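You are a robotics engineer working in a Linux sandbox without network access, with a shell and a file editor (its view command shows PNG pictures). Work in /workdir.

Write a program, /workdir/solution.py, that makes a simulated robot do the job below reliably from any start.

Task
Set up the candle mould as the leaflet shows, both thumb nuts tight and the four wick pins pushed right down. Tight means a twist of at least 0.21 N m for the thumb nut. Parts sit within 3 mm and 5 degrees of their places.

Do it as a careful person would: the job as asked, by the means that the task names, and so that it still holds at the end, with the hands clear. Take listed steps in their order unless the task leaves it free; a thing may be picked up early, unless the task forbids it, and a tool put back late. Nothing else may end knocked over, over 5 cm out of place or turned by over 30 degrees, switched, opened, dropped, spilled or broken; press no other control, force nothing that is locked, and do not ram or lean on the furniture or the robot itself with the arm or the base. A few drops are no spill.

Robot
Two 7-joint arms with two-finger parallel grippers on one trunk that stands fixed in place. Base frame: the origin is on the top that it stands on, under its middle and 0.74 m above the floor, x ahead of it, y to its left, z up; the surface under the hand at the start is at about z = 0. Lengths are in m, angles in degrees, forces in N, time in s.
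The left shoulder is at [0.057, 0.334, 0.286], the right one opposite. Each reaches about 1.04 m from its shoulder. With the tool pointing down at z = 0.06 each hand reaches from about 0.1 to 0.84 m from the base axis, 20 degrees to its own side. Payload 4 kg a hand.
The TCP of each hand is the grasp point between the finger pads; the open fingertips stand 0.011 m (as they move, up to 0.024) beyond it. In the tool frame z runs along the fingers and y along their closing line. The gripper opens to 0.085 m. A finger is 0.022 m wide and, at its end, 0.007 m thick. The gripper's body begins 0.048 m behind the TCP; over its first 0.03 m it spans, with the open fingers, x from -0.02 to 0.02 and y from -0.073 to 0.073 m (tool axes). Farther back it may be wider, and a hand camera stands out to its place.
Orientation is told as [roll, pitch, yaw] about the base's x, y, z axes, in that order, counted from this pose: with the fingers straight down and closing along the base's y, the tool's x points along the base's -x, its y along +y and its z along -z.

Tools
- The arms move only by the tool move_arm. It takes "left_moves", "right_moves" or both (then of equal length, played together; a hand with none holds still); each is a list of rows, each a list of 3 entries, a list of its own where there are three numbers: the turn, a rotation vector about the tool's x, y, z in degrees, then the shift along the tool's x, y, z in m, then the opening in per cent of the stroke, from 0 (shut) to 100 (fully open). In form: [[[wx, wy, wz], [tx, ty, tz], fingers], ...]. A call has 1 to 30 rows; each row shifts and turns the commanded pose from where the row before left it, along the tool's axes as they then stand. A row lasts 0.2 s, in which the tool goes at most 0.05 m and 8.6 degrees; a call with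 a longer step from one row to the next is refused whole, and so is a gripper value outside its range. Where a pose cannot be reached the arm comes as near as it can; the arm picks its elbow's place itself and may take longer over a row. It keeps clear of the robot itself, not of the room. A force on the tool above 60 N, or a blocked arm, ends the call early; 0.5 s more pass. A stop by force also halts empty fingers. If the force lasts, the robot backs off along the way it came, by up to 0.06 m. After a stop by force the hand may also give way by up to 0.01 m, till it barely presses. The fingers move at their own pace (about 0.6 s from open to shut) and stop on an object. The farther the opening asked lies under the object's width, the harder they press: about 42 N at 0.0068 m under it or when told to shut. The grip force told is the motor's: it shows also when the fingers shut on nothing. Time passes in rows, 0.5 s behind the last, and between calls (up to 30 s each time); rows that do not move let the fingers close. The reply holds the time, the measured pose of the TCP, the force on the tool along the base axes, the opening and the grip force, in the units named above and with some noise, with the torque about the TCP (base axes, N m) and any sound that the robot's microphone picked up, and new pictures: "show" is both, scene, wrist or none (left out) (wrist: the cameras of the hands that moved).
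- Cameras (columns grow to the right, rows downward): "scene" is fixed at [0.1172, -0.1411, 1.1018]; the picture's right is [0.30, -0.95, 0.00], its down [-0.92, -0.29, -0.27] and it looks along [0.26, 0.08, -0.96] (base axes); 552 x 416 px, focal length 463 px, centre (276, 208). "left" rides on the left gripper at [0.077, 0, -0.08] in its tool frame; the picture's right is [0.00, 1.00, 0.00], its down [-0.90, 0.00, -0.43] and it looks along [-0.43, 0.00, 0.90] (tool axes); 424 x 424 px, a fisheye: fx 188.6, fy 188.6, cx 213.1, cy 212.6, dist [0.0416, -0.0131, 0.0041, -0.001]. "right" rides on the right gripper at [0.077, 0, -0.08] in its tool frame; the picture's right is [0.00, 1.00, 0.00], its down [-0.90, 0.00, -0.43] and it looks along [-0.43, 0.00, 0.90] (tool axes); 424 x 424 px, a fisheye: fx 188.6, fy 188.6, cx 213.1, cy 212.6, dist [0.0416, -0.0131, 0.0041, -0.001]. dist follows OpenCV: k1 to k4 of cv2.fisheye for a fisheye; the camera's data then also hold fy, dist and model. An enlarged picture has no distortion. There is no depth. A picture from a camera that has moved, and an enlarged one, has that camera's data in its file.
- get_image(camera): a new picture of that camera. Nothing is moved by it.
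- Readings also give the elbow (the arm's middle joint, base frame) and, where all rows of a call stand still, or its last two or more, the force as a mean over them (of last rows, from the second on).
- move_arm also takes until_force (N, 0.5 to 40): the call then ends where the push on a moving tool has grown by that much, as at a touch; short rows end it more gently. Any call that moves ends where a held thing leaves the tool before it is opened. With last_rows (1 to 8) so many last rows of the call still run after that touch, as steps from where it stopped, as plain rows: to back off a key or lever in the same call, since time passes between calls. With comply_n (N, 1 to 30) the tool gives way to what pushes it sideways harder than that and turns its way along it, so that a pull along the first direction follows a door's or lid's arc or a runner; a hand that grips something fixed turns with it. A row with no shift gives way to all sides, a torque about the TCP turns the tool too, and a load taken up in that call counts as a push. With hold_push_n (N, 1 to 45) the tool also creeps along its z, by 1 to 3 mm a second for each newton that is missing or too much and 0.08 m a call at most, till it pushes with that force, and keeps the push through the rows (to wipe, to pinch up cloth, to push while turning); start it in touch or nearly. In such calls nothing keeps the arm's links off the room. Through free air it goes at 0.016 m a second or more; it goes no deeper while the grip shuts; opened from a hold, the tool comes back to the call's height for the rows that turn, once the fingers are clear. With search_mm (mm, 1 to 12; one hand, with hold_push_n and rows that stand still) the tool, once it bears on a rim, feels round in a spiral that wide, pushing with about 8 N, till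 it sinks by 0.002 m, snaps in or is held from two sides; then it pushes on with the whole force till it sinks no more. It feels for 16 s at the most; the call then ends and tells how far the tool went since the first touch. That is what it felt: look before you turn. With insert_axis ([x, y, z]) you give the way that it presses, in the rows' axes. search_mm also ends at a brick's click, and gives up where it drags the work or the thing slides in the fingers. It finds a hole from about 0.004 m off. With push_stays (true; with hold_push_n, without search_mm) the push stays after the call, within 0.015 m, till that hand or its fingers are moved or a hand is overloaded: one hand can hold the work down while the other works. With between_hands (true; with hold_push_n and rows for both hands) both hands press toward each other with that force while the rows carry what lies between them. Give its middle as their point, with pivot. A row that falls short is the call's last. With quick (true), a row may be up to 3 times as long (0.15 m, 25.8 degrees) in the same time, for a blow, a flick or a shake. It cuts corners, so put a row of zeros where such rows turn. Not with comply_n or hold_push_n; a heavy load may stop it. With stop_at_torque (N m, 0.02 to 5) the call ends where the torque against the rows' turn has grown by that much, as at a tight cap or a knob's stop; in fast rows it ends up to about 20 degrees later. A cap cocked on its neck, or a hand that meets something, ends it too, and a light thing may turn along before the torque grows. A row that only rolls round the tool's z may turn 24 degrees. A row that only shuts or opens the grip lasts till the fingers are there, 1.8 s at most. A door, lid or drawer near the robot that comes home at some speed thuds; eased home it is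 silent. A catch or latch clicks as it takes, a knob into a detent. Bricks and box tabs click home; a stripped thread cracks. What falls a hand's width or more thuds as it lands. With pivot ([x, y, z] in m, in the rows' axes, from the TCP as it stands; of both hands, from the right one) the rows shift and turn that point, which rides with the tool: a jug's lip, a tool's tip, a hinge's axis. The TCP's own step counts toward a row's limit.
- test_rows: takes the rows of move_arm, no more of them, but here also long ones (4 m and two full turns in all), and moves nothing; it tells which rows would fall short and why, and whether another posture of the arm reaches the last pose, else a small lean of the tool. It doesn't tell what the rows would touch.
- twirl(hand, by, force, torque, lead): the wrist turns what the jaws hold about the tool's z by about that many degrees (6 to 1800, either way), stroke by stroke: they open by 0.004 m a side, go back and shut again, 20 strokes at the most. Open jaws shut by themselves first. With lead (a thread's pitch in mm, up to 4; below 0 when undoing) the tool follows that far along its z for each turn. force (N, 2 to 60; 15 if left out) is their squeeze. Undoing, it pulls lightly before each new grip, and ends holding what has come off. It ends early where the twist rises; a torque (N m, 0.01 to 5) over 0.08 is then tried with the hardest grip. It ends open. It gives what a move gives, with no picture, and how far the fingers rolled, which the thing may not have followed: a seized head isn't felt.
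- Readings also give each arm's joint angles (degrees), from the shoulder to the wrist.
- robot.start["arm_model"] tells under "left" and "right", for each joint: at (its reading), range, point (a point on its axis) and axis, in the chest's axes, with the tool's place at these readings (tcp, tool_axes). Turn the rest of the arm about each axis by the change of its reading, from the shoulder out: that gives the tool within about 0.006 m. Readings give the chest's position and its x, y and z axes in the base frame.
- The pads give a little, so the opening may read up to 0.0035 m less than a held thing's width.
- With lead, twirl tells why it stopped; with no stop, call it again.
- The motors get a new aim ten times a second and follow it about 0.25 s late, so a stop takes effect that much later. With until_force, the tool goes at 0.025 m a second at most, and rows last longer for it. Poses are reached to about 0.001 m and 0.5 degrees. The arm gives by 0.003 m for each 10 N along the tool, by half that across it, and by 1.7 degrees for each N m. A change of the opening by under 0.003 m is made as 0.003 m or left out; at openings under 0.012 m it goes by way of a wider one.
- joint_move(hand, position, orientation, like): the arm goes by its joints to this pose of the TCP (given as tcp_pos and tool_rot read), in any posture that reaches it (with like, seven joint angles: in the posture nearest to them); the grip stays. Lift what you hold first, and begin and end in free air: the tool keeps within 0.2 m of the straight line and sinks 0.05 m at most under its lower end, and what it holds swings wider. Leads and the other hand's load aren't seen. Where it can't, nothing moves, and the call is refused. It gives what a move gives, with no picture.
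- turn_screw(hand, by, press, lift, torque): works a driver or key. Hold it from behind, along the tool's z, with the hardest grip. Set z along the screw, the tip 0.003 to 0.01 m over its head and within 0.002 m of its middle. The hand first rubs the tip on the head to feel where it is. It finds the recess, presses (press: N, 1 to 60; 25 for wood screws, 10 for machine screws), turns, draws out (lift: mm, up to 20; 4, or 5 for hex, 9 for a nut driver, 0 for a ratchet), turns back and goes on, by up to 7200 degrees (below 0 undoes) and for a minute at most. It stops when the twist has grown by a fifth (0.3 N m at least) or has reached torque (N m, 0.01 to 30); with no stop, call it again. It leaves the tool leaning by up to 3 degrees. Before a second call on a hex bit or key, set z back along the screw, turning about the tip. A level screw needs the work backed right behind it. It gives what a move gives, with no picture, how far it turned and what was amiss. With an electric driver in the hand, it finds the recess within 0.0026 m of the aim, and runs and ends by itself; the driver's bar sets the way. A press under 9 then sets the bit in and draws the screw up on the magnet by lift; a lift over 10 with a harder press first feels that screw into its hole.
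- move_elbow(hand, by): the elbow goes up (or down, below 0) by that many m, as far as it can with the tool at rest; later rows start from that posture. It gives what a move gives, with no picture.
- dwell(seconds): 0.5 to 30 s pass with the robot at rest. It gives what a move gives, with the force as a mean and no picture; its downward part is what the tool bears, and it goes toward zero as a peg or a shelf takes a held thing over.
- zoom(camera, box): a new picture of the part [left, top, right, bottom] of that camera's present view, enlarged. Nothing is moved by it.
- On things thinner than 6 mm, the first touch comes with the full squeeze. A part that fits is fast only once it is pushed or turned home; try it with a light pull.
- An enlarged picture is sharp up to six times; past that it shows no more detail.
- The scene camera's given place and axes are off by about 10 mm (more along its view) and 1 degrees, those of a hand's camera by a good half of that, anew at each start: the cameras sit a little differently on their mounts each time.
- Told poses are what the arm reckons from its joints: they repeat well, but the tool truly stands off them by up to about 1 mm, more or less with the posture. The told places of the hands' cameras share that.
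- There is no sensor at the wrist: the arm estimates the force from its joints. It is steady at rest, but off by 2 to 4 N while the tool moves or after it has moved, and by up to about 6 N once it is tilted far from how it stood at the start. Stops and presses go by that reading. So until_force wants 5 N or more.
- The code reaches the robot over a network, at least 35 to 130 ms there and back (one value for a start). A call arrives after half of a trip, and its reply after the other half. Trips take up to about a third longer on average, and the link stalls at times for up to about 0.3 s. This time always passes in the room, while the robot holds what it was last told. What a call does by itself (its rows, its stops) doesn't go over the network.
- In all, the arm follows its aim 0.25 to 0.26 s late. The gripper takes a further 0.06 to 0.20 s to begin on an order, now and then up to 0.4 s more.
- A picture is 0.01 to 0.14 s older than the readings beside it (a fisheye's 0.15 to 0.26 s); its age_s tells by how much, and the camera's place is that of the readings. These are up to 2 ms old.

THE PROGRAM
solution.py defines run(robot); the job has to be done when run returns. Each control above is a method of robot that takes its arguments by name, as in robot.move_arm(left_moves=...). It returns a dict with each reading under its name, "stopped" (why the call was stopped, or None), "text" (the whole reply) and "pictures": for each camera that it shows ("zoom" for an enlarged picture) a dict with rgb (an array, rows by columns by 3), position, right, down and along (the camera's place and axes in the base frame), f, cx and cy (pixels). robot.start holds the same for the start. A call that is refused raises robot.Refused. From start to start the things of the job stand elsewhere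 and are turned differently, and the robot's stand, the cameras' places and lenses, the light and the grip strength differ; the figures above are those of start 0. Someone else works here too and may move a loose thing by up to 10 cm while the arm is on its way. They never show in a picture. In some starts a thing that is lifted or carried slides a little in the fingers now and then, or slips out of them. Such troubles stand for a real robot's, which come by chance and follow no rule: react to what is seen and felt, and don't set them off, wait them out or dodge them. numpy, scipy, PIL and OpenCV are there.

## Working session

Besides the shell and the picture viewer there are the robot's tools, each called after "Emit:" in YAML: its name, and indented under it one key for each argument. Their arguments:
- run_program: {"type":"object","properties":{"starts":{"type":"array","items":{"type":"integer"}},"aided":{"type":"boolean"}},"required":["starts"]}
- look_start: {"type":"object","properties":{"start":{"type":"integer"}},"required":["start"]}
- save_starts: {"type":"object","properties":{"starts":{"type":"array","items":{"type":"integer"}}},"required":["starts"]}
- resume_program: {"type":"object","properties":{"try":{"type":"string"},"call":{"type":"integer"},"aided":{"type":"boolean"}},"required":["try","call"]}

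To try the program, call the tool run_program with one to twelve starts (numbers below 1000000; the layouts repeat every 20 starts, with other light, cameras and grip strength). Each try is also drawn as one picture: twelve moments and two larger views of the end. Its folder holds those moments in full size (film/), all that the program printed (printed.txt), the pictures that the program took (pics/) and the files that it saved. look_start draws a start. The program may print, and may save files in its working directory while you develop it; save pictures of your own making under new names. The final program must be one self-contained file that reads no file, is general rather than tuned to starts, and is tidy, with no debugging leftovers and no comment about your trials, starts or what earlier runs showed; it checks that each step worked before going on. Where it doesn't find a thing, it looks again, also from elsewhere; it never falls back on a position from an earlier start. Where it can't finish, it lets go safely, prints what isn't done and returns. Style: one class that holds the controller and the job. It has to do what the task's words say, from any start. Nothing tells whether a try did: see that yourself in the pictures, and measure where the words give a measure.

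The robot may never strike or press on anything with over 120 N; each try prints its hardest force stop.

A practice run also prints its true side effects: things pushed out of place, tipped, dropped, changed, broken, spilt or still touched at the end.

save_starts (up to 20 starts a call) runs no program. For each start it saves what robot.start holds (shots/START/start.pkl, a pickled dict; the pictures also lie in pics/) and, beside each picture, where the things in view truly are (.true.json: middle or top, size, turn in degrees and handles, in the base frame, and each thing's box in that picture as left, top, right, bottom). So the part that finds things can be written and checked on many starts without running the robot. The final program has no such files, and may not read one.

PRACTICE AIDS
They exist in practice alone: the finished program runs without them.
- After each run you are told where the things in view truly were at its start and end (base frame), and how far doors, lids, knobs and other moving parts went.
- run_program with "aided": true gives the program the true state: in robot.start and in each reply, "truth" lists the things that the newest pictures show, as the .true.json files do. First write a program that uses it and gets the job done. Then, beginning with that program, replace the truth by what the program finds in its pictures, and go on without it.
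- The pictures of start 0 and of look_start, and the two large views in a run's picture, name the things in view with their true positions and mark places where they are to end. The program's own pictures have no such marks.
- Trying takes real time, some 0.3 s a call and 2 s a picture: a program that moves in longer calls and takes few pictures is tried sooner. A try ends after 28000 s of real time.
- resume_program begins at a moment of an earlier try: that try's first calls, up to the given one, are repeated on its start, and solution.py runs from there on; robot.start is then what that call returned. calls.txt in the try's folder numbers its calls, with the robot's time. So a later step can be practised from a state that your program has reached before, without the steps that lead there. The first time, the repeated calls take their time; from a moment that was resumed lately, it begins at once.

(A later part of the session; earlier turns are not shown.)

```bash
cd /workdir && cat src/d_job.py
```

```text
    def locate(self, arm, thing, span):
        """Measures a loose thing within span (mm) of where it was; tells whether it is there."""
        form, long = SHAPES[thing.kind], thing.kind in LONG
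        points = body_points(form, thing.pose)
        if thing.kind == 'pin':
            points = points[points[:, 2] > 0.12]
        views = [self.zoom(arm, points, span * MM)]
        if long:
            views += [self.zoom(arm, apply(thing.pose, np.array([(0, 0, 0.01), (x, 0, 0.01)])), 0.03)
                      for x in (-0.12, 0.12)]
        sigmas = (5, 5, 2, 3, 1, 3) if long else (5, 5, 0.3, 0.1, 0.1, 0.01)
        spans = (span, span, 0, 0, 0, span / 5 * long)
        found = measure(views, group(thing.kind), thing.pose, sigmas, spans, self.scene(thing))
        if found.match < 0.55 or found.count < 15:
            return False
        thing.pose = found.pose
        return True

    def locate_base(self, arm, spots):
        """Measures the mould, with closer looks at the spots (its own mm); tells whether it is there."""
        screens = bodies(self.loose)
        if arm.held:
            screens.append((SHAPES[arm.held.kind], self.tool(arm) @ arm.held.in_hand))
        views = [self.zoom(arm, corners(SHAPES['base'], self.base), 0.005)]
        views += [self.zoom(arm, apply(self.base, np.array(spot) * MM), 0.035) for spot in spots]
        found = measure(views, self.assembly(), self.base, (5, 5, 0.2, 0.002, 0.002, 2), (7, 7, 0, 0, 0, 1.5), screens)
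        if found.match < 0.33 or found.count < 60:
            return False
        self.base = found.pose
        return True

    def look_in_hand(self, arm):
        """Measures how the held part sits between the fingers."""
        thing, tool = arm.held, self.tool(arm)
        self.check_grip(arm)
        form, pose = SHAPES[thing.kind], tool @ thing.in_hand
        points = body_points(form, pose)
        if thing.kind in LONG:
            points = points[apply(inv(tool), points)[:, 0] > -0.06]
        views = [self.zoom(arm, points, 0.008)]
        pivot = tool @ shift(z=0.012)
        for spans in ((3, 0, 4, 0, 2, 0), (8, 0, 14, 0, 14, 0)):
            found = measure(views, [(form, inv(pivot) @ pose)], pivot, (3, 0.3, 3, 0.5, 4, 0.4), spans)
            if found.match > 0.6:
                thing.in_hand = inv(tool) @ found.pose @ inv(pivot) @ pose
                return True
        return False

    # ------------------------------------------------------------ survey

    def chart(self, arm):
        tiles = [self.view(arm, [left, top, left + 140, top + 140]) for top in (25, 135) for left in (20, 142, 264)]
        limbs = []
        for other in self.arms:
            pose, points, _ = self.forward(other, self.joints(other))
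            chain = [points[1] * (1, 1, 0), points[1], points[3], apply(pose, (0, 0, -WRIST))]
            chain += [pose[:3, 3]] * (other is not arm)
            limbs += [point for ends in zip(chain, chain[1:]) for point in np.linspace(*ends, 12)]
        return make_chart(self.view(arm), tiles, limbs)

    def go_and_chart(self, arm, ahead, left):
        """A chart from high above this place of the bench, or from as near as the arm can get."""
        wanted = at_height(self.bench @ shift(ahead, left), 0.42)
        way = self.home(arm)[:3, 3] - wanted[:3, 3]
        for part in np.arange(0, 1, 0.1):
            for yaw in (45, 90, 0, 135, -45):
                pose = shift(*(way * part)) @ wanted @ spin(yaw * arm.side) @ DOWN
                if self.posture(arm, pose) is not None:
                    self.travel(arm, pose)
                    return self.chart(arm)
        return None

    @staticmethod
    def home(arm):
        return shift(0.25, 0.19 * arm.side, 0.42) @ spin(0, -10) @ DOWN

    def first_look(self):
        """Raises both hands, calibrates their cameras and finds how the bench lies before the robot."""
        for arm in self.arms:
            self.move(arm, self.home(arm), rest=0)
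        for arm in self.arms:
            self.swing(arm, self.home(arm))
            self.calibrate(arm)
        charts = [self.chart(arm) for arm in self.arms]
        for kind, behind in (('bar', 0.0), ('base', 0.1)):
            for thing in find_things(charts, kind, 1, [], []):
                across = thing.pose[:2, 1] * np.sign(thing.pose[0, 1])
                self.bench = shift(*thing.pose[:2, 3]) @ spin(np.arctan2(across[1], across[0]) / DEG) @ shift(behind)
                self.wall = self.bench @ shift(x=0.17)
                return charts
        self.bench = shift(x=0.3)
        return charts

    def survey(self, charts=()):
        """Looks from one place after another till every part that is still to be fitted is found."""
        left, right = self.arms
        charts = list(charts)
        stations = [] if charts else [(left, -0.22, 0.15), (right, -0.22, -0.15)]
        stations += [(right, -0.06, -0.42), (left, -0.06, 0.4), (left, -0.3, 0.42), (left, -0.1, 0.08),
                     (left, 0.04, 0.26), (left, -0.34, 0.0), (right, -0.3, -0.36), (right, 0.02, -0.22),
                     (right, -0.3, -0.05)]
        for arm, ahead, aside in stations:
            self.fingers(arm, 85)
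            try:
                charts.append(self.go_and_chart(arm, ahead, aside))
            except Trouble:
                continue
            if len(charts) >= 4 and self.take_stock(charts):
                return
        if self.base is None:
            raise Trouble('the base is not to be seen')

    def take_stock(self, charts):
        """Finds the mould, the loose parts and the obstacles in the charts; tells whether all are there."""
        bases = find_things(charts, 'base', 1, [], [])
        if self.built:
            bases = [confirm(charts, Bag(kind='base', pose=pose, contrast=1), self.assembly(), ())
                     for pose in [self.base] + [base.pose for base in bases]]
            bases = [base for base in bases if base.match > 0.45]
        if not bases:
            return False
        base = max(bases, key=lambda base: base.match)
        turned = self.base is not None and base.pose[:3, 0] @ self.base[:3, 0] < 0
        self.base, self.loose, complete = base.pose @ spin(180 * turned), [], True
        for kind in list(LOOKS)[1:]:
            count = len(SEATS[kind].places) - sum(kind == other for other, _ in self.built)
            if count:
                found = find_things(charts, kind, count, [base] + self.loose,
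                                    [thing for thing in self.ruled_out if thing.kind == kind])
                self.loose += found
                complete &= len(found) == count
        pins = [thing for thing in self.loose if thing.kind == 'pin']
        if not self.built and len(pins) > 2:
            self.leaflet, self.wall = find_furniture(charts, pins)
            self.bench[:3, :3] = self.wall[:3, :3]
        outlines = [body_points(form, pose) for form, pose in self.scene()] + self.stand()
        if self.leaflet is not None:
            outlines.append(body_points(LEAFLET, self.leaflet))
        self.clutter = clutter_heights(charts, outlines)
        for pin in pins:
            rack = norm(MAP_POINTS[..., :2] - pin.pose[:2, 3], axis=2) < 0.05
            self.clutter[rack] = np.minimum(self.clutter[rack], 0.07)
        return complete

    # ---------------------------------------------------------- planning

    def reaches(self, kind, pose, grasp, hold, ladders, rolls):
        """The ways in which the arms can hold a part at this pose; each has a cost."""
        opened = np.vstack([hand_points(hold.width), hand_points(hold.width + 2 * FINGER_ROOM)])
        middle, ways = shift(z=SHAPES[kind].size[2] / 2 * MM), []
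        for yaw in range(0, 360, 180 if kind in LONG else 10):
            for roll in {sign * roll for roll in rolls for sign in (-1, 1)}:
                turned = spin(yaw) @ middle @ spin(0, 0, roll) @ inv(middle)
                tool = pose @ turned @ grasp
                if not all(is_clear(ladder[-1][0], apply(tool, opened[::9])) for ladder in ladders):
                    continue
                above = self.hover(tool, grasp[2, 3])
                postures = [(arm, self.posture(arm, tool), self.posture(arm, above)) for arm in self.arms]
                postures = [(arm, low, high) for arm, low, high in postures
                            if low is not None and high is not None and abs(high - low).max() < 1.5]
                points = apply(tool, opened if postures else opened[:1])
                squeeze = sum(next((cost for grown, cost in ladder if is_clear(grown, points)), np.inf)
                              for ladder in ladders)
                for arm, low, high in postures if squeeze < np.inf else ():
                    repeats = sum(arm is other and apart(tool, tried) < 0.03 and norm(twist(inv(tool) @ tried)) < 0.4
                                  for other, tried in self.failed)
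                    ways.append(Bag(arm=arm, turned=turned, tool=tool, above=above, joints=high,
                                    cost=squeeze + abs(roll) / 4 + 10 * repeats + 2 * (abs(low[6]) > 2.6)))
        return ways

    def ladders(self, thing):
        """Maps of the obstacles round a thing, ever less grown, each with the cost of needing it."""
        return [[(widen(heights, margin), cost) for margin, cost in margins]
                for heights, margins in ((self.height_map(thing), MARGINS), (self.clutter, CLUTTER_MARGINS))]

    def plan(self, things, goal, seating):
        """The best way to bring one of the things to the goal pose, or None."""
        kind, best = things[0].kind, None
        around_goal, around_things = self.ladders(Bag(pose=goal)), [self.ladders(thing) for thing in things]
        holds = [(tilt, hold) for hold in GRIPS[kind] if hold.seats or not seating for tilt in hold.tilts]
        for size, hold in sorted(holds, key=lambda pair: pair[0]):
            if best and best.cost < size / 5 + 2:
                break
            for tilt in {size, -size}:
                grasp = (shift(z=(hold.tips + 11 * np.sin(size * DEG)) * MM) @ spin(0, tilt) @ DOWN
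                         @ shift(z=-fingertip(hold.width) * MM))
                puts = self.reaches(kind, goal, grasp, hold, around_goal, (0,))
                for thing, around in zip(things, around_things) if puts else ():
                    for pick in self.reaches(kind, thing.pose, grasp, hold, around, hold.rolls):
                        arm = pick.arm
                        approach = abs(pick.joints - self.joints(arm)).max() / 3 + 0.7 * arm.parked
                        for put in (put for put in puts if put.arm is arm):
                            cost = size / 5 + pick.cost + put.cost + approach + abs(put.joints - pick.joints).max() / 3
                            cost += abs(put.joints[6]) * (kind == 'nut')
                            if best is None or cost < best.cost:
                                best = Bag(cost=cost, arm=arm, thing=thing, hold=hold, grasp=grasp, pick=pick,
                                           put=put, spot=None if seating else goal)
        return best

    def plan_by_table(self, things, seat):
        """A way to set one of the things down where it can be gripped for its seat, or None."""
        kind = things[0].kind
        heights = widen(np.maximum(self.height_map(), self.clutter), 26 if kind in LONG else 45)
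        raise_map(heights, corners(shape((380, 200, 1)), self.base), 1)
        spots = [at_height(self.bench @ shift(x, y) @ spin(yaw), 0) for yaw in ((90, 45, 135, 0) if kind in LONG else (0,))
                 for x in np.arange(-0.32, 0.1, 0.04) for y in np.arange(-0.5, 0.5, 0.04)]
        spots = [spot for spot in spots for outline in [body_points(SHAPES[kind], spot)[::5]]
                 if outline[:, 0].min() > 0.1 and is_clear(heights, outline)]
        spots.sort(key=lambda spot: apart(spot, seat) + min(apart(spot, thing.pose) for thing in things))
        tried, plans = [], []
        for spot in spots:
            if len(tried) < 12 and len(plans) < 3 and all(apart(spot, other) > 0.07 for other in tried):
                tried.append(spot)
                onward = self.plan([Bag(kind=kind, pose=spot)], seat, True)
                plan = onward and onward.pick.cost < 4 and self.plan(things, spot, False)
                if plan:
                    plan.cost += onward.cost + 5
                    plans.append(plan)
        return min(plans, key=lambda plan: plan.cost, default=None)

    def choose(self, things, seat):
        """The best plan toward the seat: straight there, or by way of the table."""
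        plans = [self.plan(things, seat, True)]
        if plans[0] is None or plans[0].cost > 14:
            plans.append(self.plan_by_table(things, seat))
        if not any(plans):
            raise Trouble(f'no {things[0].kind} can be reached')
        return min(filter(None, plans), key=lambda plan: plan.cost)

    # ---------------------------------------------------------- handling

    def fetch(self, plan):
        """Picks the planned thing up; tells whether it was where it had been seen."""
        arm, thing, hold = plan.arm, plan.thing, plan.hold
        self.failed.append((arm, plan.pick.tool))
        self.fingers(arm, hold.width + 2 * FINGER_ROOM)
        self.travel(arm, self.hover(plan.pick.tool))
        over = max(SHAPES[thing.kind].size[2] - hold.tips, 0) + 14
        for span, height in ((12, over), (5, 0)):
            if not self.locate(arm, thing, span):
                self.failed.pop()
                return False
            goal = shift(z=height * MM) @ thing.pose @ plan.pick.turned @ plan.grasp
            if height:
                self.move(arm, at_height(goal, self.tool(arm)[2, 3]), rest=0)
            if self.feel(arm, goal, step=0.01 if height else 0.005) > 3:
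                raise Trouble(f'the hand cannot get at the {thing.kind}')
        self.fingers(arm, 0)
        if abs(self.width(arm) - hold.width) > 4:
            self.fingers(arm, hold.width + 2 * FINGER_ROOM)
            raise Trouble(f'the {thing.kind} is not gripped properly')
        x, _, z = (inv(self.tool(arm)) @ thing.pose @ plan.pick.turned)[:3, 3]
        thing.in_hand, thing.width = frame(plan.grasp[:3, :3].T, (x, 0, z)), self.width(arm)
        self.loose = [other for other in self.loose if other is not thing]
        self.failed.pop()
        arm.held = thing
        self.rise(arm)
        return True

    def holding(self, arm, pose, height=0.0):
        """The tool's pose that holds the part height (mm) above this pose."""
        return shift(z=height * MM) @ pose @ inv(arm.held.in_hand)

    def height_over(self, arm, pose):
        return ((self.tool(arm) @ arm.held.in_hand)[2, 3] - pose[2, 3]) / MM

    def release(self, arm):
        thing, arm.held = arm.held, None
        self.fingers(arm, thing.width + 2 * FINGER_ROOM - 2)

    def set_down(self, plan):
        arm, thing, spot = plan.arm, plan.thing, plan.spot @ plan.put.turned
        self.travel(arm, plan.put.above)
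        self.look_in_hand(arm)
        self.feel(arm, self.holding(arm, spot, 8), step=0.01)
        self.feel(arm, self.holding(arm, spot, -4), 6, 0.003)
        pose = self.tool(arm) @ thing.in_hand
        thing.pose = shift(*pose[:2, 3]) @ spin(np.arctan2(pose[1, 0], pose[0, 0]) / DEG)
        self.release(arm)
        self.loose.append(thing)
        self.rise(arm)

    def aim(self, plan, seat):
        """Brings the held part over its seat and measures both."""
        arm, kind = plan.arm, plan.thing.kind
        entry = SEATS[kind].entry
        if kind in LONG:
            views = [shift(*(self.base[:3, 1] * side + (0, 0, 0.02))) @ plan.put.above for side in (-0.1, 0.1)]
            views = [pose for pose in views if self.posture(arm, pose) is not None] or [plan.put.above]
            self.travel(arm, min(views, key=lambda pose: (inv(self.bench) @ pose)[0, 3]))
            seen = self.locate_base(arm, [(x, 0, 150) for x in RODS])
            self.move(arm, self.holding(arm, self.base @ seat, entry + 30))
            self.look_in_hand(arm)
        else:
            self.travel(arm, plan.put.above)
            self.look_in_hand(arm)
            spot = [seat[:3, 3] / MM + (0, 0, entry)]
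            seen = self.locate_base(arm, spot)
            if seen and self.height_over(arm, self.base @ seat) > entry + 60:
                self.feel(arm, self.holding(arm, self.base @ seat, entry + 30), step=0.01)
                self.locate_base(arm, spot)
        if not seen:
            raise Trouble('the mould is not where it was')

    def lower(self, arm, seat, depth):
        """Lowers the held part to depth (mm) above its seat, feeling round if it lands on a rim."""
        kind = arm.held.kind
        entry = SEATS[kind].entry
        nudges = [(0, 0, 0)] * 2 + [(1.5 * np.cos(angle), 1.5 * np.sin(angle), 0) for angle in np.arange(6) * 60 * DEG]
        nudges += [(0, 0, 0.6), (0, 0, -0.6)] * (kind in LONG)
        for x, y, yaw in nudges:
            goal = self.base @ seat @ shift(x * MM, y * MM) @ spin(yaw)
            for height in (8, 3):
                self.feel(arm, self.holding(arm, goal, entry + height))
            for force in (7, 14):
                self.feel(arm, self.holding(arm, goal, -5), force, 0.003)
                if self.height_over(arm, goal) < depth:
                    return
                if self.height_over(arm, goal) > entry - 3:
                    break
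            self.look_in_hand(arm)
            if self.height_over(arm, goal) < depth:
                return
            self.move(arm, shift(z=(entry + 8 - self.height_over(arm, goal)) * MM) @ self.tool(arm), step=0.005)
            self.look_in_hand(arm)
        raise Trouble(f'the {kind} does not go in')

    def tighten(self, arm, seat):
        """Runs the held nut down its rod till it is tight."""
        self.lower(arm, seat, SEATS['nut'].entry + 2)
        for _ in range(5):
            reply = self.call('twirl', hand=arm.name, by=1800, force=20, torque=NUT_TORQUE, lead=THREAD_PITCH)
            if self.height_over(arm, self.base @ seat) < 1:
                break
        arm.held = None

    def push_down(self, arm, seat):
        """Slides the held pin in, then presses it home with the fingertips."""
        self.lower(arm, seat, 12)
        self.release(arm)
        here = self.tool(arm)
        top = self.base @ seat @ shift(z=SHAPES['pin'].size[2] * MM)
        touch = frame(here[:3, :3], top[:3, 3]) @ shift(z=-fingertip(0) * MM)
        self.move(arm, shift(z=0.02) @ touch, step=0.01)
        self.fingers(arm, 0)
        for force in (25, 40):
            self.feel(arm, shift(z=-0.015) @ touch, force, 0.002)

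    def free_bar(self):
        """Moves the bar to an open place if the stack on the base would shut it in."""
        bars = [thing for thing in self.loose if thing.kind == 'bar']
        seat, built = self.base @ seat_pose('bar', 0), self.built
        self.built = STEPS[:STEPS.index(('bar', 0))]
        plan = bars and self.plan(bars, seat, True)
        self.built = built
        if bars and (plan is None or plan.pick.cost > 9):
            plan = self.plan_by_table(bars, seat)
            if plan and self.fetch(plan):
                self.set_down(plan)

    def install(self, kind, place):
        """Fits one part of this kind at this place along the mould (mm)."""
        seat = seat_pose(kind, place)
        for _ in range(7):
            things = [thing for thing in self.loose if thing.kind == kind]
            if not things:
                raise Trouble(f'no {kind} is to be seen')
            plan = self.choose(things, self.base @ seat)
            arm = plan.arm
            try:
                if not self.fetch(plan):
                    self.rise(arm)
                    self.survey()
                    continue
            except Trouble:
                self.rise(arm)
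                continue
            if plan.spot is not None:
                self.set_down(plan)
                continue
            turned = seat @ plan.put.turned
            self.aim(plan, turned)
            if kind == 'nut':
                self.tighten(arm, turned)
            elif kind == 'pin':
                self.push_down(arm, turned)
            else:
                self.lower(arm, turned, 3.5)
                self.release(arm)
            self.built.append((kind, place))
            self.rise(arm)
            return
        raise Trouble(f'a {kind} could not be fitted')

    def build(self):
        for kind, place in STEPS:
            for _ in range(4):
                if (kind, place) not in self.built:
                    try:
                        if (kind, place) == ('tube', CELLS[0]):
                            self.free_bar()
                        self.install(kind, place)
                    except Trouble:
                        if any(arm.held for arm in self.arms):
                            raise
                        for arm in self.arms:
                            self.rise(arm)
                        self.survey()
            if (kind, place) not in self.built:
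                raise Trouble(f'{kind} {place}')
        for arm in self.arms:
            self.park(arm)

    def work(self):
        try:
            self.survey(self.first_look())
            self.build()
        except Trouble as trouble:
            print('Not done:', trouble)


def run(robot):
    MouldSetter(robot).work()
```

```bash
cd /workdir && cat dev/tail.py dev/x_nut.py dev/res.sh dev/live.py dev/t14.py dev/t16.py dev/mont.py; ls runs
```

```text
# ---- development only
import pickle, time, traceback, sys, os
_count=[0]; _t0=time.time(); SAVE=True
_logf=[]
def log(*a):
    if not _logf: _logf.append(open('log.txt','w'))
    print(*a,file=_logf[0],flush=True)
np.set_printoptions(precision=1,suppress=True,linewidth=200)
def P(p): return f"{p[:3,3]*1000}{twist(p)/DEG}"
_call=MouldSetter.call; _truth={}
def _note(r):
    T=r.get('truth')
    if T is not None:
        _truth['last']=T
        for t in T:
            if 'nut' in t['name'] and not _truth.get('nut'): _truth['nut']=1; log('NUT',t)
def _logged(self, control, **kw):
    try: r=_call(self,control,**kw)
    except Exception as e: log('      REFUSED',control,str(e)[:300]); raise
    _count[0]+=1; _note(r)
    a=kw.get('hand') or ('left' if 'left_moves' in kw else 'right' if 'right_moves' in kw else None)
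    if a:
        extra=[l for l in r['text'].split('\n') if not l.startswith(('left','right','chest','time_s','stopped','truth'))]
        opts=' '.join(f'{k[:5]}={v}' for k,v in kw.items() if k not in('left_moves','right_moves','hand','position','orientation','like'))
        log(f"      #{_count[0]} t{r['time_s']:.0f} {control[:5]} {a[0]} {opts} {np.array(r[a+'_tcp_pos'])*1000} {np.array(r[a+'_tool_rot'])} F{np.array(r[a+'_force'])} w{r[a+'_width']*1000:.1f} g{r[a+'_gripper_force']:.0f}",(r['stopped'] or '')[:130],*[e[:400] for e in extra])
    return r
MouldSetter.call=_logged
class _Spy:
    def __init__(s,r): s._r=r
    def __getattr__(s,k):
        f=getattr(s._r,k)
        if k not in('zoom','get_image'): return f
        def g(**kw):
            r=f(**kw); _count[0]+=1; _note(r)
            for p in r['pictures'].values(): _truth['pic']=p
            return r
        return g
_view=MouldSetter.view
def _v(self,*a,**k):
    v=_view(self,*a,**k); v.n=_count[0]; v.pic=_truth['pic']; return v
MouldSetter.view=_v
_chart=MouldSetter.chart; _mc=make_chart; _raw=[]
def make_chart(whole,tiles,limbs):
    _raw.append(([dict(pic=v.pic,pose=v.pose,tool=v.tool,boxes=v.boxes,dist=v.dist) for v in [whole]+tiles],limbs))
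    if SAVE: pickle.dump(_raw[-1],open(f'chart{_count[0]:04d}.pkl','wb'))
    _raw.clear(); return _mc(whole,tiles,limbs)
_measure=measure; _quiet=[0]
def measure(views,parts,pivot,sigmas,spans=None,screens=()):
    r=_measure(views,parts,pivot,sigmas,spans,screens)
    if not _quiet[0]:
        log(f"    fit {sys._getframe(1).f_code.co_name} #{views[0].n} {P(inv(pivot)@r.pose)} m{r.match:.2f} n{r.count}")
        if SAVE:
            ims=[]
            for v in views:
                s=sight(v,[(f,r.pose@p) for f,p in parts],r.pose,screens)
                im=((v.rgb[:,:,::-1]/255.)**.7*255).astype(np.uint8).copy()
                if len(s.points):
                    uv,n,_=edge_pixels(s,np.eye(4)); off,w=find_edges(v,uv,n,2.)
                    for u,o,ww in zip(uv,off,w): cv2.circle(im,tuple(int(a) for a in u*16),8,(0,255,0) if ww>0 and abs(o)<1.3 else (0,0,255),-1,cv2.LINE_AA,4)
                ims.append(im)
            cv2.imwrite(f'f{views[0].n:04d}.jpg',np.hstack(ims))
            pickle.dump(([dict(pic=v.pic,pose=v.pose,tool=v.tool,boxes=v.boxes,dist=v.dist) for v in views],[([k for k in SHAPES if SHAPES[k] is f][0],p) for f,p in parts],pivot,r.pose),open(f'f{views[0].n:04d}.pkl','wb')) if r.match<.7 else 0
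    return r
def _wrap(name,show=None,quiet=False):
    f=getattr(MouldSetter,name)
    def g(self,*a,**k):
        t=time.time(); _quiet[0]+=quiet
        try: r=f(self,*a,**k)
        except Exception as e: log(f'!! {name}: {type(e).__name__} {e}'); raise
        finally: _quiet[0]-=quiet
        if show: log(f'  {name} {time.time()-t:.0f}s',show(self,r,*a))
        return r
    setattr(MouldSetter,name,g)
def _state(s): pickle.dump(dict(bench=s.bench,leaflet=s.leaflet,wall=s.wall,base=s.base,clutter=s.clutter.astype(np.float16),loose=s.loose,built=s.built,ruled_out=s.ruled_out,arms=[(a.fix,a.parked,a.opening,a.held) for a in s.arms]),open(f'state{_count[0]:04d}.pkl','wb'))
def _plan(p): return p and f"{p.arm.name} cost {p.cost:.1f} pick {p.pick.cost:.1f} put {p.put.cost:.1f} w{p.hold.width} tilt {lean(p.grasp@DOWN):.0f} {p.thing.kind} at {p.thing.pose[:3,3]*1000}"
_wrap('take_stock',lambda s,r,c:f"{len(c)} charts {r} base {s.base is not None and P(s.base)} "+' '.join(f"{t.kind[:3]}{t.pose[:2,3]*1000}{t.evidence:.2f}" for t in s.loose),True)
_wrap('first_look',lambda s,r:P(s.bench),True)
_wrap('calibrate',lambda s,r,a:f'{r:.2f} {P(a.fix)}')
_wrap('plan',lambda s,r,*a:_plan(r))
_wrap('fetch',lambda s,r,p:r)
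_wrap('aim'); _wrap('lower',lambda s,r,a,seat,d:P(inv(s.base@seat)@s.tool(a)@a.held.in_hand))
_wrap('install',lambda s,r,k,x:(_state(s),f'=========== {k} {x} done at call {_count[0]}, t {s.now["time_s"]:.0f}, real {time.time()-_t0:.0f}')[1])
def restore(robot,f):
    s=MouldSetter.__new__(MouldSetter); d=pickle.load(open(f,'rb')); st=pickle.load(open(os.path.dirname(f)+'/start.pkl','rb'))
    class R: start=st
    s.__init__(R); s.robot=_Spy(robot); s.now.update(robot.start)
    for a,x in zip(s.arms,d.pop('arms')): a.fix,a.parked,a.opening,a.held=x
    s.__dict__.update(d); s.built=[(k,x if np.isscalar(x) else round(x[0,3]/MM,1)) for k,x in s.built]; s.clutter=s.clutter.astype(np.float32); _count[0]=int(f[-8:-4]); pickle.dump(st,open('start.pkl','wb')); return s
def run(robot):
    pickle.dump({k:v for k,v in robot.start.items()},open('start.pkl','wb'))
    s=MouldSetter(_Spy(robot))
    try: s.work()
    except Exception: log(traceback.format_exc()); print(traceback.format_exc()[-400:])
    print('built',len(s.built))
def tighten(s,a,turned):
    s.lower(a,turned,14.5)
    held=a.held
    def H(): log('   H',(inv(s.base@turned)@s.tool(a)@held.in_hand)[:3,3]*1000,'T',[round(x,3) for x in s.now[a.name+'_wrist_torque']],'j7',s.now[a.name+'_joint angles'][6])
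    H(); s.look_in_hand(a)
    if len(s.built)==12:
        for k in range(3):
            s.send(a,[((0,0,10*DEG),(0,0,0))]*4+[STILL]*2,hold_push_n=4); H()
    a.held=None
    for k in range(7):
        r=s.call('twirl',hand=a.name,by=[360,720,1800,1800,720,360,360][k],force=20,torque=0.32,lead=1.25); H(); s.zoom(a,apply(s.base@turned,(0,0,0.012)),0.03)
        if k==0: log([x for x in r if not x.startswith(('left','right'))])
        if k>1 and 'rolled' in r['text'] and ('tight' in r['text'] or 'twist' in r['text']) and held.__dict__.setdefault('n',[]).append(1) is None and len(held.n)>1: break
    s.fingers(a,45)
MouldSetter.tighten=tighten
def drops(s):
    s.survey(s.first_look()); _state(s); rng=np.random.default_rng(int(os.getcwd()[-2:]) if os.getcwd()[-2:].isdigit() else 0)
    for kind in ('plug','tube','spacer','nut','pin','plug','tube','spacer','nut','pin','plug'):
        things=[t for t in s.loose if t.kind==kind]
        try:
            plan=s.plan(things,s.base@seat_pose(kind,SEATS[kind].places[1]),True); a=plan.arm
            if not s.fetch(plan): s.rise(a); continue
            s.look_in_hand(a); a.held=None
            here=s.tool(a); way=unit((s.base[:3,3]-here[:3,3]-(0.13,0,0))*(1,1,0))*0.03; way=here[:3,:3].T@way
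            s.call('move_arm',**{a.name+'_moves':[[[0,0,0],way.tolist(),0 if k<2 else 70] for k in range(4)]}); a.opening=60
            s.call('dwell',seconds=2); log('DROPPED',kind,s.tool(a)[:3,3]*1000)
        except Trouble:
            for a in s.arms: a.held=None; s.fingers(a,60); s.rise(a)
    L,R=s.arms; _state(s)
    for arm,x,y in [(L,-0.22,0.15),(L,-0.06,0.4),(L,-0.1,0.08),(L,-0.34,0),(R,-0.22,-0.15),(R,-0.06,-0.42),(R,0.02,-0.22)]:
        s.fingers(arm,85); s.go_and_chart(arm,x,y)
    for a in s.arms: s.park(a)
    r=s.robot.get_image(camera='scene'); pickle.dump(r['truth'],open('truth.pkl','wb'))
    for box in ([0,0,276,276],[276,0,552,276],[0,140,276,416],[276,140,552,416]): s.robot.zoom(camera='scene',box=box)
_run=run
def run(robot):
    log(os.getcwd())
    n=robot.start['truth']; base=[t for t in n if t['name']=='mould base'][0]['centre']
    if min(norm(np.array(base[:2])-p) for p in((.354,.138),(.356,.035)))>0.004: return _run(robot)
    pickle.dump({k:v for k,v in robot.start.items()},open('start.pkl','wb'))
    try: drops(MouldSetter(_Spy(robot)))
    except Exception: log(traceback.format_exc())
#!/bin/sh
# res.sh RUN CALL 'python statements using s'
cat > /tmp/res_tail.py <<F
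def run(robot):
    s=restore(robot,'/workdir/runs/$1/state$2.pkl'); L,R=s.arms
    try:
$(echo "$3" | sed 's/^/        /')
    except Exception: log(traceback.format_exc()); print(traceback.format_exc()[-300:])
    _state(s); print('calls',_count[0],'built',len(s.built))
F
sh build.sh dev/tail.py /tmp/res_tail.py
import os,pickle,glob,time,sys
exec(''.join(open('/workdir/src/'+f).read() for f in sorted(os.listdir('/workdir/src'))))
np.set_printoptions(precision=1,suppress=True,linewidth=200)
NAMES={'silicone plug':'plug','mould tube':'tube','wick pin':'pin','pouring plate':'plate','pin guide bar':'bar','spacer':'spacer','mould base':'base','thumb nut':'nut'}
def P(p): return f"{p[:3,3]*1000}{twist(p)/DEG}"
def mkv(d):
    v=make_view(d['pic'],np.eye(4)); v.pose=d['pose']; v.tool=d['tool']; v.boxes=d['boxes']; v.dist=d['dist']; return v
def load_chart(f):
    vs,limbs=pickle.load(open(f,'rb')); vs=[mkv(d) for d in vs]; return make_chart(vs[0],vs[1:],limbs)
def chart_pic(ch):
    l=ch.colours
    return np.uint8(np.clip(np.dstack([l['light']+2*l['blue'],l['light']+l['yellow'],l['light']+2*l['red']+l['yellow']])*90+128,0,255)*(0.3+0.7*ch.seen[...,None]))[::-1,::-1]
import sys
exec(open('dev/t15.py').read().split("if __name__")[0])
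np.set_printoptions(precision=2,suppress=True)
ALL='20 21 24 29 34 35 36 37 38 39 13 t7'.split()
for n in (ALL[int(sys.argv[1])::2] if len(sys.argv[1])==1 else sys.argv[1:]):
    s,C=setup(n); s.base=shift(*s.base[:2,3])@spin(np.degrees(np.arctan2(s.base[1,0],s.base[0,0])))
    for t in s.loose: t.pose=above_table(t.kind,t.pose)
    out=n; t0=time.time(); J={a.name:s.posture(a,s.home(a)) for a in s.arms}; s.joints=lambda a:J[a.name]
    for kind,S in SEATS.items():
        out+=' | '+kind[:3]
        for x in S.places:
            seat=shift(x*MM,0,S.height*MM); things=[t for t in s.loose if t.kind==kind]
            try: p=s.choose(things,s.base@seat); tag='T'*(p.spot is not None)
            except Trouble: p=None
            if p is None: out+=f' NONE{things[0].pose[:2,3]}'; th=things[0]
            else: out+=f" {tag}{p.arm.name[0]}{p.cost:.0f}"+(f"/{lean(p.grasp@DOWN):.0f}" if lean(p.grasp@DOWN)>1 else '')+(f"{p.thing.pose[:2,3]}" if tag=='C' or p.cost>11 else ''); th=p.thing; J[p.arm.name]=p.put.joints
            s.loose=[t for t in s.loose if t is not th]; s.built.append((kind,seat))
    print(out,f'{time.time()-t0:.0f}s',flush=True)
exec(open('/workdir/dev/live.py').read())
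def data(r):
    f=f'/tmp/drop{r}.pkl'
    if not os.path.exists(f):
        cs=sorted(glob.glob(f'runs/016_start{r}/chart*')); ss=sorted(glob.glob(f'runs/016_start{r}/state*'))
        pickle.dump(([load_chart(c) for c in cs[:4]],[load_chart(c) for c in cs[-7:]],pickle.load(open(ss[0],'rb')),pickle.load(open(ss[1],'rb')),pickle.load(open(f'runs/016_start{r}/start.pkl','rb')),pickle.load(open(f'runs/016_start{r}/truth.pkl','rb'))),open(f,'wb'))
    old,new,s0,s1,st,T=pickle.load(open(f,'rb'))
    class R: start=st
    s=MouldSetter(R); s1.pop('arms'); s.__dict__.update(s1); s.clutter=s.clutter.astype(np.float32)
    return s,old,new,s0,T
if __name__=='__main__':
  ims=[]
  for r in (106,110):
    s,old,new,s0,T=data(r); new=[new[k] for k in (0,4,5,1)]
    outl=[body_points(f,p) for f,p in s.scene()]+s.stand()+[body_points(LEAFLET,s.leaflet)]
    c=clutter_heights(new,outl)
    im=cv2.applyColorMap(np.uint8(np.clip(s.height_map()/0.3,0,1)**.5*255),cv2.COLORMAP_BONE); im[c>0]=(0,0,255); im[s.clutter>0,1]=200
    crop=lambda a:a[200:650,200:830][::-1,::-1]
    ims.append(np.hstack([crop(im),crop(chart_pic(new[0])[::-1,::-1])]))
  cv2.imwrite('v/a.png',np.vstack(ims))
import sys,cv2,numpy as np
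def mont(files,out,cols=3,size=600,label=True):
    ims=[]
    for f in files:
        im=cv2.imread(f) if isinstance(f,str) else f
        s=size/max(im.shape[:2]); im=cv2.resize(im,None,fx=s,fy=s,interpolation=cv2.INTER_CUBIC if s>1 else cv2.INTER_AREA)
        c=np.zeros((size,size,3),np.uint8); c[:min(size,im.shape[0]),:min(size,im.shape[1])]=im[:size,:size]
        if label and isinstance(f,str): cv2.putText(c,f.split('/')[-1][:-4],(4,16),0,0.5,(0,255,0),1)
        ims.append(c)
    while len(ims)%cols: ims.append(np.zeros_like(ims[0]))
    cv2.imwrite(out,np.vstack([np.hstack(ims[i:i+cols]) for i in range(0,len(ims),cols)]))
if __name__=='__main__':
    mont(sys.argv[3:],'/workdir/v/a.png',int(sys.argv[1]),int(sys.argv[2]))
002_start0
003_start0
004_start0
005_start14
005_start3
006_start14
007_start14
008_start14
009_start14
010_start13
010_start19
010_start7
010_start9
011_start20
011_start21
011_start24
011_start29
011_start34
011_start35
011_start36
011_start37
011_start38
011_start39
012_start100
012_start101
012_start113
013_start100
013_start101
013_start113
014_start113
015_start113
016_start106
016_start110
016_start111
016_start118
```

View /workdir/start0/pics/000_scene.png

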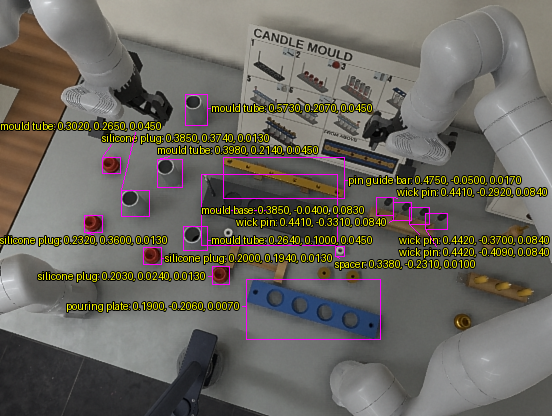

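```bash
cd /workdir && grep -n "=====" runs/016_start118/log.txt | cut -c1-120; awk '/=========== nut 137.5/{f=1} f' runs/016_start118/log.txt | cut -c1-220 | head -40
```

```text
46:  install 103s =========== plug -90 done at call 87, t 129, real 255
71:  install 70s =========== plug -30 done at call 112, t 171, real 324
96:  install 71s =========== plug 30 done at call 137, t 215, real 395
148:  install 150s =========== plug 90 done at call 185, t 339, real 546
174:  install 62s =========== tube -90 done at call 210, t 381, real 608
200:  install 68s =========== tube -30 done at call 235, t 425, real 677
225:  install 59s =========== tube 30 done at call 260, t 466, real 736
250:  install 56s =========== tube 90 done at call 285, t 508, real 792
275:  install 85s =========== plate 0 done at call 314, t 548, real 877
299:  install 77s =========== spacer -137.5 done at call 337, t 588, real 953
324:  install 74s =========== spacer 137.5 done at call 362, t 643, real 1028
348:  install 88s =========== bar 0 done at call 390, t 679, real 1116
390:  install 1281s =========== nut -137.5 done at call 426, t 938, real 2397
426:  install 1026s =========== nut 137.5 done at call 459, t 1178, real 3423
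  install 1026s =========== nut 137.5 done at call 459, t 1178, real 3423
  plan 4s right cost 0.5 pick 0.0 put 0.0 w14 tilt 0 pin at [ 441.9 -140.9    6. ]
      #460 t1183 move_ r  [350.2 195.7 224.6] [   0.2   -0.2 -136.6] F[-0.8 -0.6 -1.3] w25.6 g0 
      #461 t1187 joint r  [ 442.3 -140.6  225.2] [   0.1   -0.2 -110. ] F[-2.   0.3 -2.1] w25.6 g0 
    fit locate #463 [ 1.3 -0.4 -0. ][ 0.   0.1 -0. ] m0.32 n42
  fetch 11s False
      #464 t1190 move_ l  [ 63.4 587.3 419.5] [   0.    -0.1 -179.9] F[ 1.9 -0.2 -0.1] w84.8 g0 
      #465 t1193 joint r  [ 366.4 -518.   392.6] [   0.3   -0.1 -144.7] F[-0.4 -1.  -1.7] w25.6 g0 
      #466 t1196 joint r  [  64.1 -594.2  419.7] [   0.2   -0.1 -179.5] F[-0.5 -0.9 -0.8] w25.6 g0 
      #468 t1203 joint l  [253.4 249.9 420.2] [ 0.  -0.1 45.4] F[1.  1.  0.2] w84.8 g0 
      #477 t1207 move_ r  [  64.4 -594.3  419.6] [   0.1   -0.1 -179.5] F[-0.3 -0.9 -0.7] w84.8 g0 
      #478 t1213 joint l  [ 63.1 587.6 420.2] [   0.1    0.1 -179.6] F[ 0.5 -0.4 -0.4] w84.8 g0 
      #480 t1221 joint r  [254.5 -49.7 420.4] [ -0.1  -0.3 -44.9] F[ 0.5 -2.   0.1] w84.8 g0 
      #489 t1224 move_ r  [254.7 -49.9 420.3] [ -0.1  -0.2 -45. ] F[ 0.5 -2.   0.1] w84.8 g0 
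      #490 t1228 joint r  [ 416.2 -319.2  420. ] [  0.1   0.  -44.8] F[-1.3  0.5  0.3] w84.8 g0 
NUT {'name': 'thumb nut', 'centre': [0.358, -0.08, 0.161], 'size': [0.03, 0.03, 0.016], 'yaw': 83.0, 'tilt': 0, 'foot_top_z': [0.153, 0.169]}
      #499 t1232 move_ l  [ 63.4 587.5 420.2] [   0.1    0.1 -179.7] F[ 0.4 -0.6 -0.4] w84.8 g0 
      #500 t1236 joint r  [  64.3 -594.3  419.8] [   0.1    0.2 -179.6] F[ 0.6 -0.8 -0.9] w84.8 g0 
      #502 t1242 joint l  [412.3 500.8 419.3] [ 0.3  0.  45.5] F[-0.7  0.3  0.6] w84.8 g0 
  take_stock 22s 4 charts True base [353.6  57.5   0. ][-0.  -0.  91.7] pin[ 442.8 -140.7]1.74 pin[ 443.  -179.7]1.69 pin[ 443.4 -219.5]1.60 pin[462.1 -15.8]1.27
  plan 3s left cost 0.6 pick 0.0 put 0.0 w14 tilt 0 pin at [462.1 -15.8   6. ]
      #511 t1271 move_ l  [412.2 500.8 420.1] [ 0.3 -0.1 45.5] F[-0.6  0.1  0.7] w26.5 g0 
      #512 t1275 joint l  [461.9 -15.7 224.9] [ 0.   0.2 49.9] F[-0.3  0.4  1.1] w26.5 g0 
    fit locate #514 [3.  6.8 0. ][-0.  0.  0.] m0.12 n19
  fetch 27s False
      #515 t1278 move_ l  [462.1 -15.8 224.9] [ 0.   0.1 50.2] F[ 0.2 -0.1  0.8] w85.3 g0 
      #516 t1281 joint l  [253.  250.8 420.1] [ 0.   0.1 45.5] F[ 0.7 -1.2  1.4] w85.3 g0 
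      #525 t1284 move_ r  [  64.6 -594.4  419.8] [   0.1    0.2 -179.6] F[ 0.3 -1.  -0.4] w84.8 g0 
      #526 t1290 joint l  [ 63.1 587.1 419.7] [   0.1    0.2 -179.6] F[ 0.7 -1.1  0.1] w85.3 g0 
      #528 t1298 joint r  [255.1 -50.1 420.5] [ -0.1  -0.2 -44.8] F[-1.1 -1.5  0. ] w84.8 g0 
      #537 t1302 move_ r  [254.7 -50.  420.1] [ -0.1  -0.2 -44.9] F[-1.5 -1.1  0.1] w84.8 g0 
      #538 t1305 joint r  [ 416.1 -319.5  420.1] [  0.    0.  -44.8] F[-2.4  1.1 -1.3] w84.8 g0 
      #547 t1309 move_ l  [ 63.4 587.  419.8] [   0.1    0.2 -179.7] F[ 0.5 -1.   0. ] w85.3 g0 
      #548 t1314 joint r  [  64.4 -594.4  420. ] [   0.    -0.1 -179.6] F[ 0.4 -1.7 -1.2] w84.8 g0 
      #550 t1319 joint l  [412.2 499.9 420. ] [-0.1 -0.2 45.4] F[-1.1  1.1  0.6] w85.3 g0 
  take_stock 21s 4 charts True base [353.5  57.6   0. ][ 0.  -0.  91.7] pin[ 442.5 -140.8]1.66 pin[ 442.8 -179.7]1.62 pin[ 443.2 -219.4]1.48 pin[ 442.7 -258.9]1.30
  plan 4s left cost 0.9 pick 0.0 put 0.0 w14 tilt 0 pin at [ 442.5 -140.8    6. ]
      #559 t1348 move_ l  [411.9 500.3 420.1] [-0.1 -0.2 45.5] F[-1.   1.1  0.6] w26.0 g0 
      #560 t1354 joint l  [ 442.7 -141.4  224.7] [ 0.2  0.1 70. ] F[0.7 0.7 0.9] w26.0 g0 
    fit locate #562 [-0.5 -2.2 -0. ][ 0.   0.1 -0. ] m0.54 n66
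```

```bash
cd /workdir && awk '/=========== tube 90/{f=1} f' runs/016_start111/log.txt | cut -c1-230 | head -70
```

```text
  install 64s =========== tube 90 done at call 268, t 469, real 779
  plan 1s right cost 18.4 pick 16.5 put 1.0 w54 tilt 0 plate at [200.7 -51.1   9.5]
  plan 0s right cost 1.6 pick 0.0 put 1.0 w54 tilt 0 plate at [274.8 210.5   0. ]
  plan 1s right cost 17.3 pick 16.5 put 0.0 w54 tilt 0 plate at [200.7 -51.1   9.5]
  plan 1s right cost 1.7 pick 0.0 put 1.0 w54 tilt 0 plate at [354.8 210.2   0. ]
  plan 1s right cost 17.4 pick 16.5 put 0.0 w54 tilt 0 plate at [200.7 -51.1   9.5]
  plan 0s left cost 2.6 pick 0.0 put 1.0 w54 tilt 0 plate at [434.9 249.9   0. ]
  plan 1s left cost 18.5 pick 16.5 put 0.0 w54 tilt 0 plate at [200.7 -51.1   9.5]
      #269 t477 move_ r  [364.9  64.3 224.6] [  0.2  14.9 -69.3] F[ 1.3 -0.6 -1.2] w66.7 g0 
      #270 t483 joint r  [198.2 -50.6 224.8] [   7.     3.3 -121.7] F[ 1.   1.1 -2. ] w66.7 g0 
    fit locate #272 [ 2.9  1.4 -1.9][ 1.5 -0.2  0. ] m0.96 n1593
      #275 t485 move_ r  [199.1 -48.5 225.1] [   6.     3.5 -121.8] F[ 1.1  1.  -2. ] w66.7 g0 
      #276 t493 move_ r until=9 [198.4 -47.8  54.6] [   5.5    3.6 -121.8] F[ 1.4  0.1 -0.9] w66.7 g0 
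    fit locate #277 [-1.  -0.5  0.5][-0.1  0.1 -0. ] m0.91 n999
      #280 t496 move_ r until=9 [198.6 -48.9  31.1] [   5.5    3.6 -121.8] F[ 0.6  0.7 -1. ] w66.7 g0 
      #281 t498 move_ r  [198.6 -49.2  31. ] [   5.7    3.6 -121.8] F[ 0.5  0.6 -0.4] w55.0 g34 
      #282 t498 move_ r  [198.4 -49.2  50.9] [   5.6    3.6 -121.9] F[ 0.6  1.2 -6.1] w55.0 g34 
      #283 t501 move_ r  [199.3 -49.5 235.3] [   5.6    3.6 -121.8] F[ 0.8  0.8 -4.8] w55.0 g34 
  fetch 33s True
      #284 t504 joint r  [264.3 -21.  245.1] [  0.    0.  -89.5] F[ 0.4  0.  -4.5] w55.0 g34 
    fit locate_base #286 [ 0.7 -0.1 -0. ][ 0.  -0.  -0.1] m0.77 n394
      #289 t507 move_ r  [365.3 -19.  218.9] [  0.    0.  -89.5] F[ 0.2  0.1 -5.2] w55.0 g33 
    fit look_in_hand #290 [ 0.  -0.1  0.3][ 0.1 -0.4 -0.3] m0.77 n273
      #291 t510 move_ r until=9 [364.8 -19.1 197.4] [  0.   0. -90.] F[ 0.7  0.5 -4.5] w55.0 g34 
      #292 t511 move_ r until=9 [365.  -19.3 192.8] [  0.    0.8 -90. ] F[ 0.5  0.9 -4.6] w55.0 g34 
      #293 t514 move_ r until=7 [365.4 -19.3 168.9] [  0.2   0.5 -89.7] F[ 1.3 -0.6 -2.5] w54.2 g33 stopped in row 10 (right hand): the force on the tool changed by as much as was asked; the commanded pose now lies on the row's li
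      #294 t515 move_ r until=14 [365.7 -19.2 167. ] [  0.4   0.5 -89.6] F[ 1.   0.7 -5.4] w54.2 g32 stopped in row 4 (right hand): the force on the tool changed by as much as was asked; the commanded pose now lies on the row's li
    fit look_in_hand #295 [ 0.5 -0.   0.4][ 0.1 -7.8  0. ] m0.80 n292
      #296 t518 move_ r  [364.7 -19.2 198.4] [  0.    0.4 -89.7] F[  1.    0.1 -23.6] w53.8 g31 
    fit look_in_hand #297 [-0.5  0.1  0.8][ 0.1 -0.9  0.2] m0.88 n286
      #298 t520 move_ r until=9 [364.6 -22.  198.5] [  0.2   8.6 -90. ] F[ -0.3   0.6 -22.1] w53.8 g32 
      #299 t521 move_ r until=9 [364.9 -21.3 193.5] [  0.3   9.6 -89.4] F[  1.6   0.  -21.8] w53.8 g31 
      #300 t523 move_ r until=7 [365.3 -20.6 181.8] [  0.3   9.8 -89.4] F[ -0.5   0.  -22.5] w53.8 g31 stopped in row 6 (right hand): the force on the tool changed by as much as was asked; the commanded pose now lies on the row's 
      #301 t525 move_ r until=14 [366.5 -19.8 178.9] [  0.8   9.9 -89.3] F[ 1.1  1.  -4.9] w53.8 g31 stopped in row 8 (right hand): the force on the tool changed by as much as was asked; the commanded pose now lies on the row's li
    fit look_in_hand #302 [ 0.9 -0.   1.8][ 0.  -9.4 -0. ] m0.88 n271
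      #303 t527 move_ r  [365.3 -21.7 191.3] [  0.3   9.3 -89.6] F[  0.6   0.8 -23.9] w53.8 g31 
    fit look_in_hand #304 [ 0.2 -0.1 -0.2][ 0.1  0.2 -0.1] m0.86 n234
      #305 t529 move_ r until=9 [364.6 -25.4 198.9] [  0.4  18.4 -89.5] F[  1.7  -0.2 -21.8] w53.8 g32 
      #306 t530 move_ r until=9 [365.2 -26.7 194.1] [  0.5  17.9 -90. ] F[  2.1   0.  -22.3] w53.8 g31 
      #307 t532 move_ r until=7 [365.2 -25.9 185.2] [  0.5  18.  -90. ] F[  1.7   1.2 -21.6] w53.8 g32 stopped in row 5 (right hand): the force on the tool changed by as much as was asked; the commanded pose now lies on the row's 
      #308 t534 move_ r until=14 [367.2 -25.4 185.7] [  1.3  18.9 -89.7] F[ 0.8  2.5 -4.4] w53.8 g31 stopped in row 7 (right hand): the force on the tool changed by as much as was asked; the commanded pose now lies on the row's li
    fit look_in_hand #309 [ 0.  -0.   1.5][ 0.  -8.6  0. ] m0.82 n204
      #310 t536 move_ r  [366.3 -25.7 199.6] [  1.3  18.7 -89.9] F[ 1.8  4.6 -6.5] w53.8 g31 
    fit look_in_hand #311 [ 0.   0.1 -0.2][-0.1 -0.2  0.1] m0.86 n211
      #312 t537 move_ r until=9 [365.9 -29.7 198.8] [  0.3  27.1 -89.3] F[ 1.6 -0.3 -4.4] w53.8 g31 
      #313 t538 move_ r until=9 [366.8 -27.  190.1] [  0.4  27.1 -90. ] F[ 2.8 -1.  -2.2] w53.8 g31 
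      #314 t539 move_ r until=7 [366.7 -26.8 190.2] [  0.2  27.  -90. ] F[ 1.8 -0.8 -2.8] w53.8 g31 stopped in row 3 (right hand): the force on the tool changed by as much as was asked; the commanded pose now lies on the row's lin
    fit look_in_hand #315 [-0.  -0.1 -0.4][0.  0.3 0. ] m0.82 n199
      #316 t541 move_ r  [365.9 -26.7 198.6] [ -0.1  26.8 -89.8] F[ 2.   0.  -5.1] w53.8 g31 
    fit look_in_hand #317 [0.1 0.  0.4][-0.  -0.1  0. ] m0.83 n211
      #318 t543 move_ r until=9 [366.9 -26.8 197.9] [  0.2  27.1 -89.6] F[ 2.2 -0.8 -4.4] w53.8 g31 
      #319 t544 move_ r until=9 [365.1 -26.1 194.3] [  0.6  26.7 -89.5] F[ 2.  -0.1 -3.7] w53.8 g31 
      #320 t545 move_ r until=7 [365.1 -25.6 190.7] [  0.6  26.9 -89.5] F[ 2.5 -1.5 -2. ] w53.8 g31 stopped in row 4 (right hand): the force on the tool changed by as much as was asked; the commanded pose now lies on the row's lin
    fit look_in_hand #321 [-0.   0.  -0.1][-0.   0.4  0. ] m0.83 n204
      #322 t547 move_ r  [364.7 -25.7 199.7] [  0.6  26.7 -89.4] F[ 1.3 -0.5 -5.2] w53.8 g30 
    fit look_in_hand #323 [-0.2  0.1 -0.2][-0.1  0.   0.1] m0.81 n197
      #324 t548 move_ r until=9 [364.7 -25.5 199.5] [  0.2  26.3 -89.6] F[ 1.6 -1.  -5.6] w53.8 g31 
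      #325 t550 move_ r until=9 [364.9 -25.4 194.3] [  0.6  26.6 -89.5] F[ 2.1  0.3 -4.1] w53.8 g31 
      #326 t551 move_ r until=7 [365.1 -24.6 190.9] [  0.6  26.7 -89.5] F[ 1.6 -0.3 -2.5] w53.8 g31 stopped in row 4 (right hand): the force on the tool changed by as much as was asked; the commanded pose now lies on the row's lin
    fit look_in_hand #327 [-0.1 -0.   0.1][ 0.1  0.2 -0.1] m0.79 n193
      #328 t553 move_ r  [365.4 -25.4 199.1] [  0.6  26.6 -89.5] F[ 2.1  0.6 -5.6] w53.8 g31 
    fit look_in_hand #329 [ 0.4 -0.  -0. ][ 0.1 -0.  -0. ] m0.81 n200
      #330 t554 move_ r until=9 [363.1 -25.9 199.8] [  0.2  26.1 -89.6] F[ 2.   1.  -5.3] w53.8 g32 
      #331 t555 move_ r until=9 [363.5 -26.3 193.7] [  0.5  26.4 -89.9] F[ 2.4 -0.3 -4.8] w53.8 g31 
      #332 t557 move_ r until=7 [363.2 -26.1 190.9] [  0.5  26.5 -89.9] F[ 2.6 -0.6 -2.4] w53.8 g31 stopped in row 4 (right hand): the force on the tool changed by as much as was asked; the commanded pose now lies on the row's lin
    fit look_in_hand #333 [0.1 0.1 0.4][-0.1  0.2  0.1] m0.81 n198
      #334 t558 move_ r  [363.1 -26.9 198.8] [  0.5  26.4 -89.9] F[ 1.7 -0.1 -4.7] w53.8 g31 
    fit look_in_hand #335 [-0.2  0.  -0.4][ 0.   0.1 -0. ] m0.84 n206
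      #336 t560 move_ r until=9 [363.6 -27.4 199.8] [  0.5  25.6 -89.5] F[ 0.7  1.5 -4.6] w53.8 g31 
      #337 t561 move_ r until=9 [364.1 -27.3 194.5] [  0.5  26.3 -89.5] F[ 2.1  0.1 -3.7] w53.8 g31 
```

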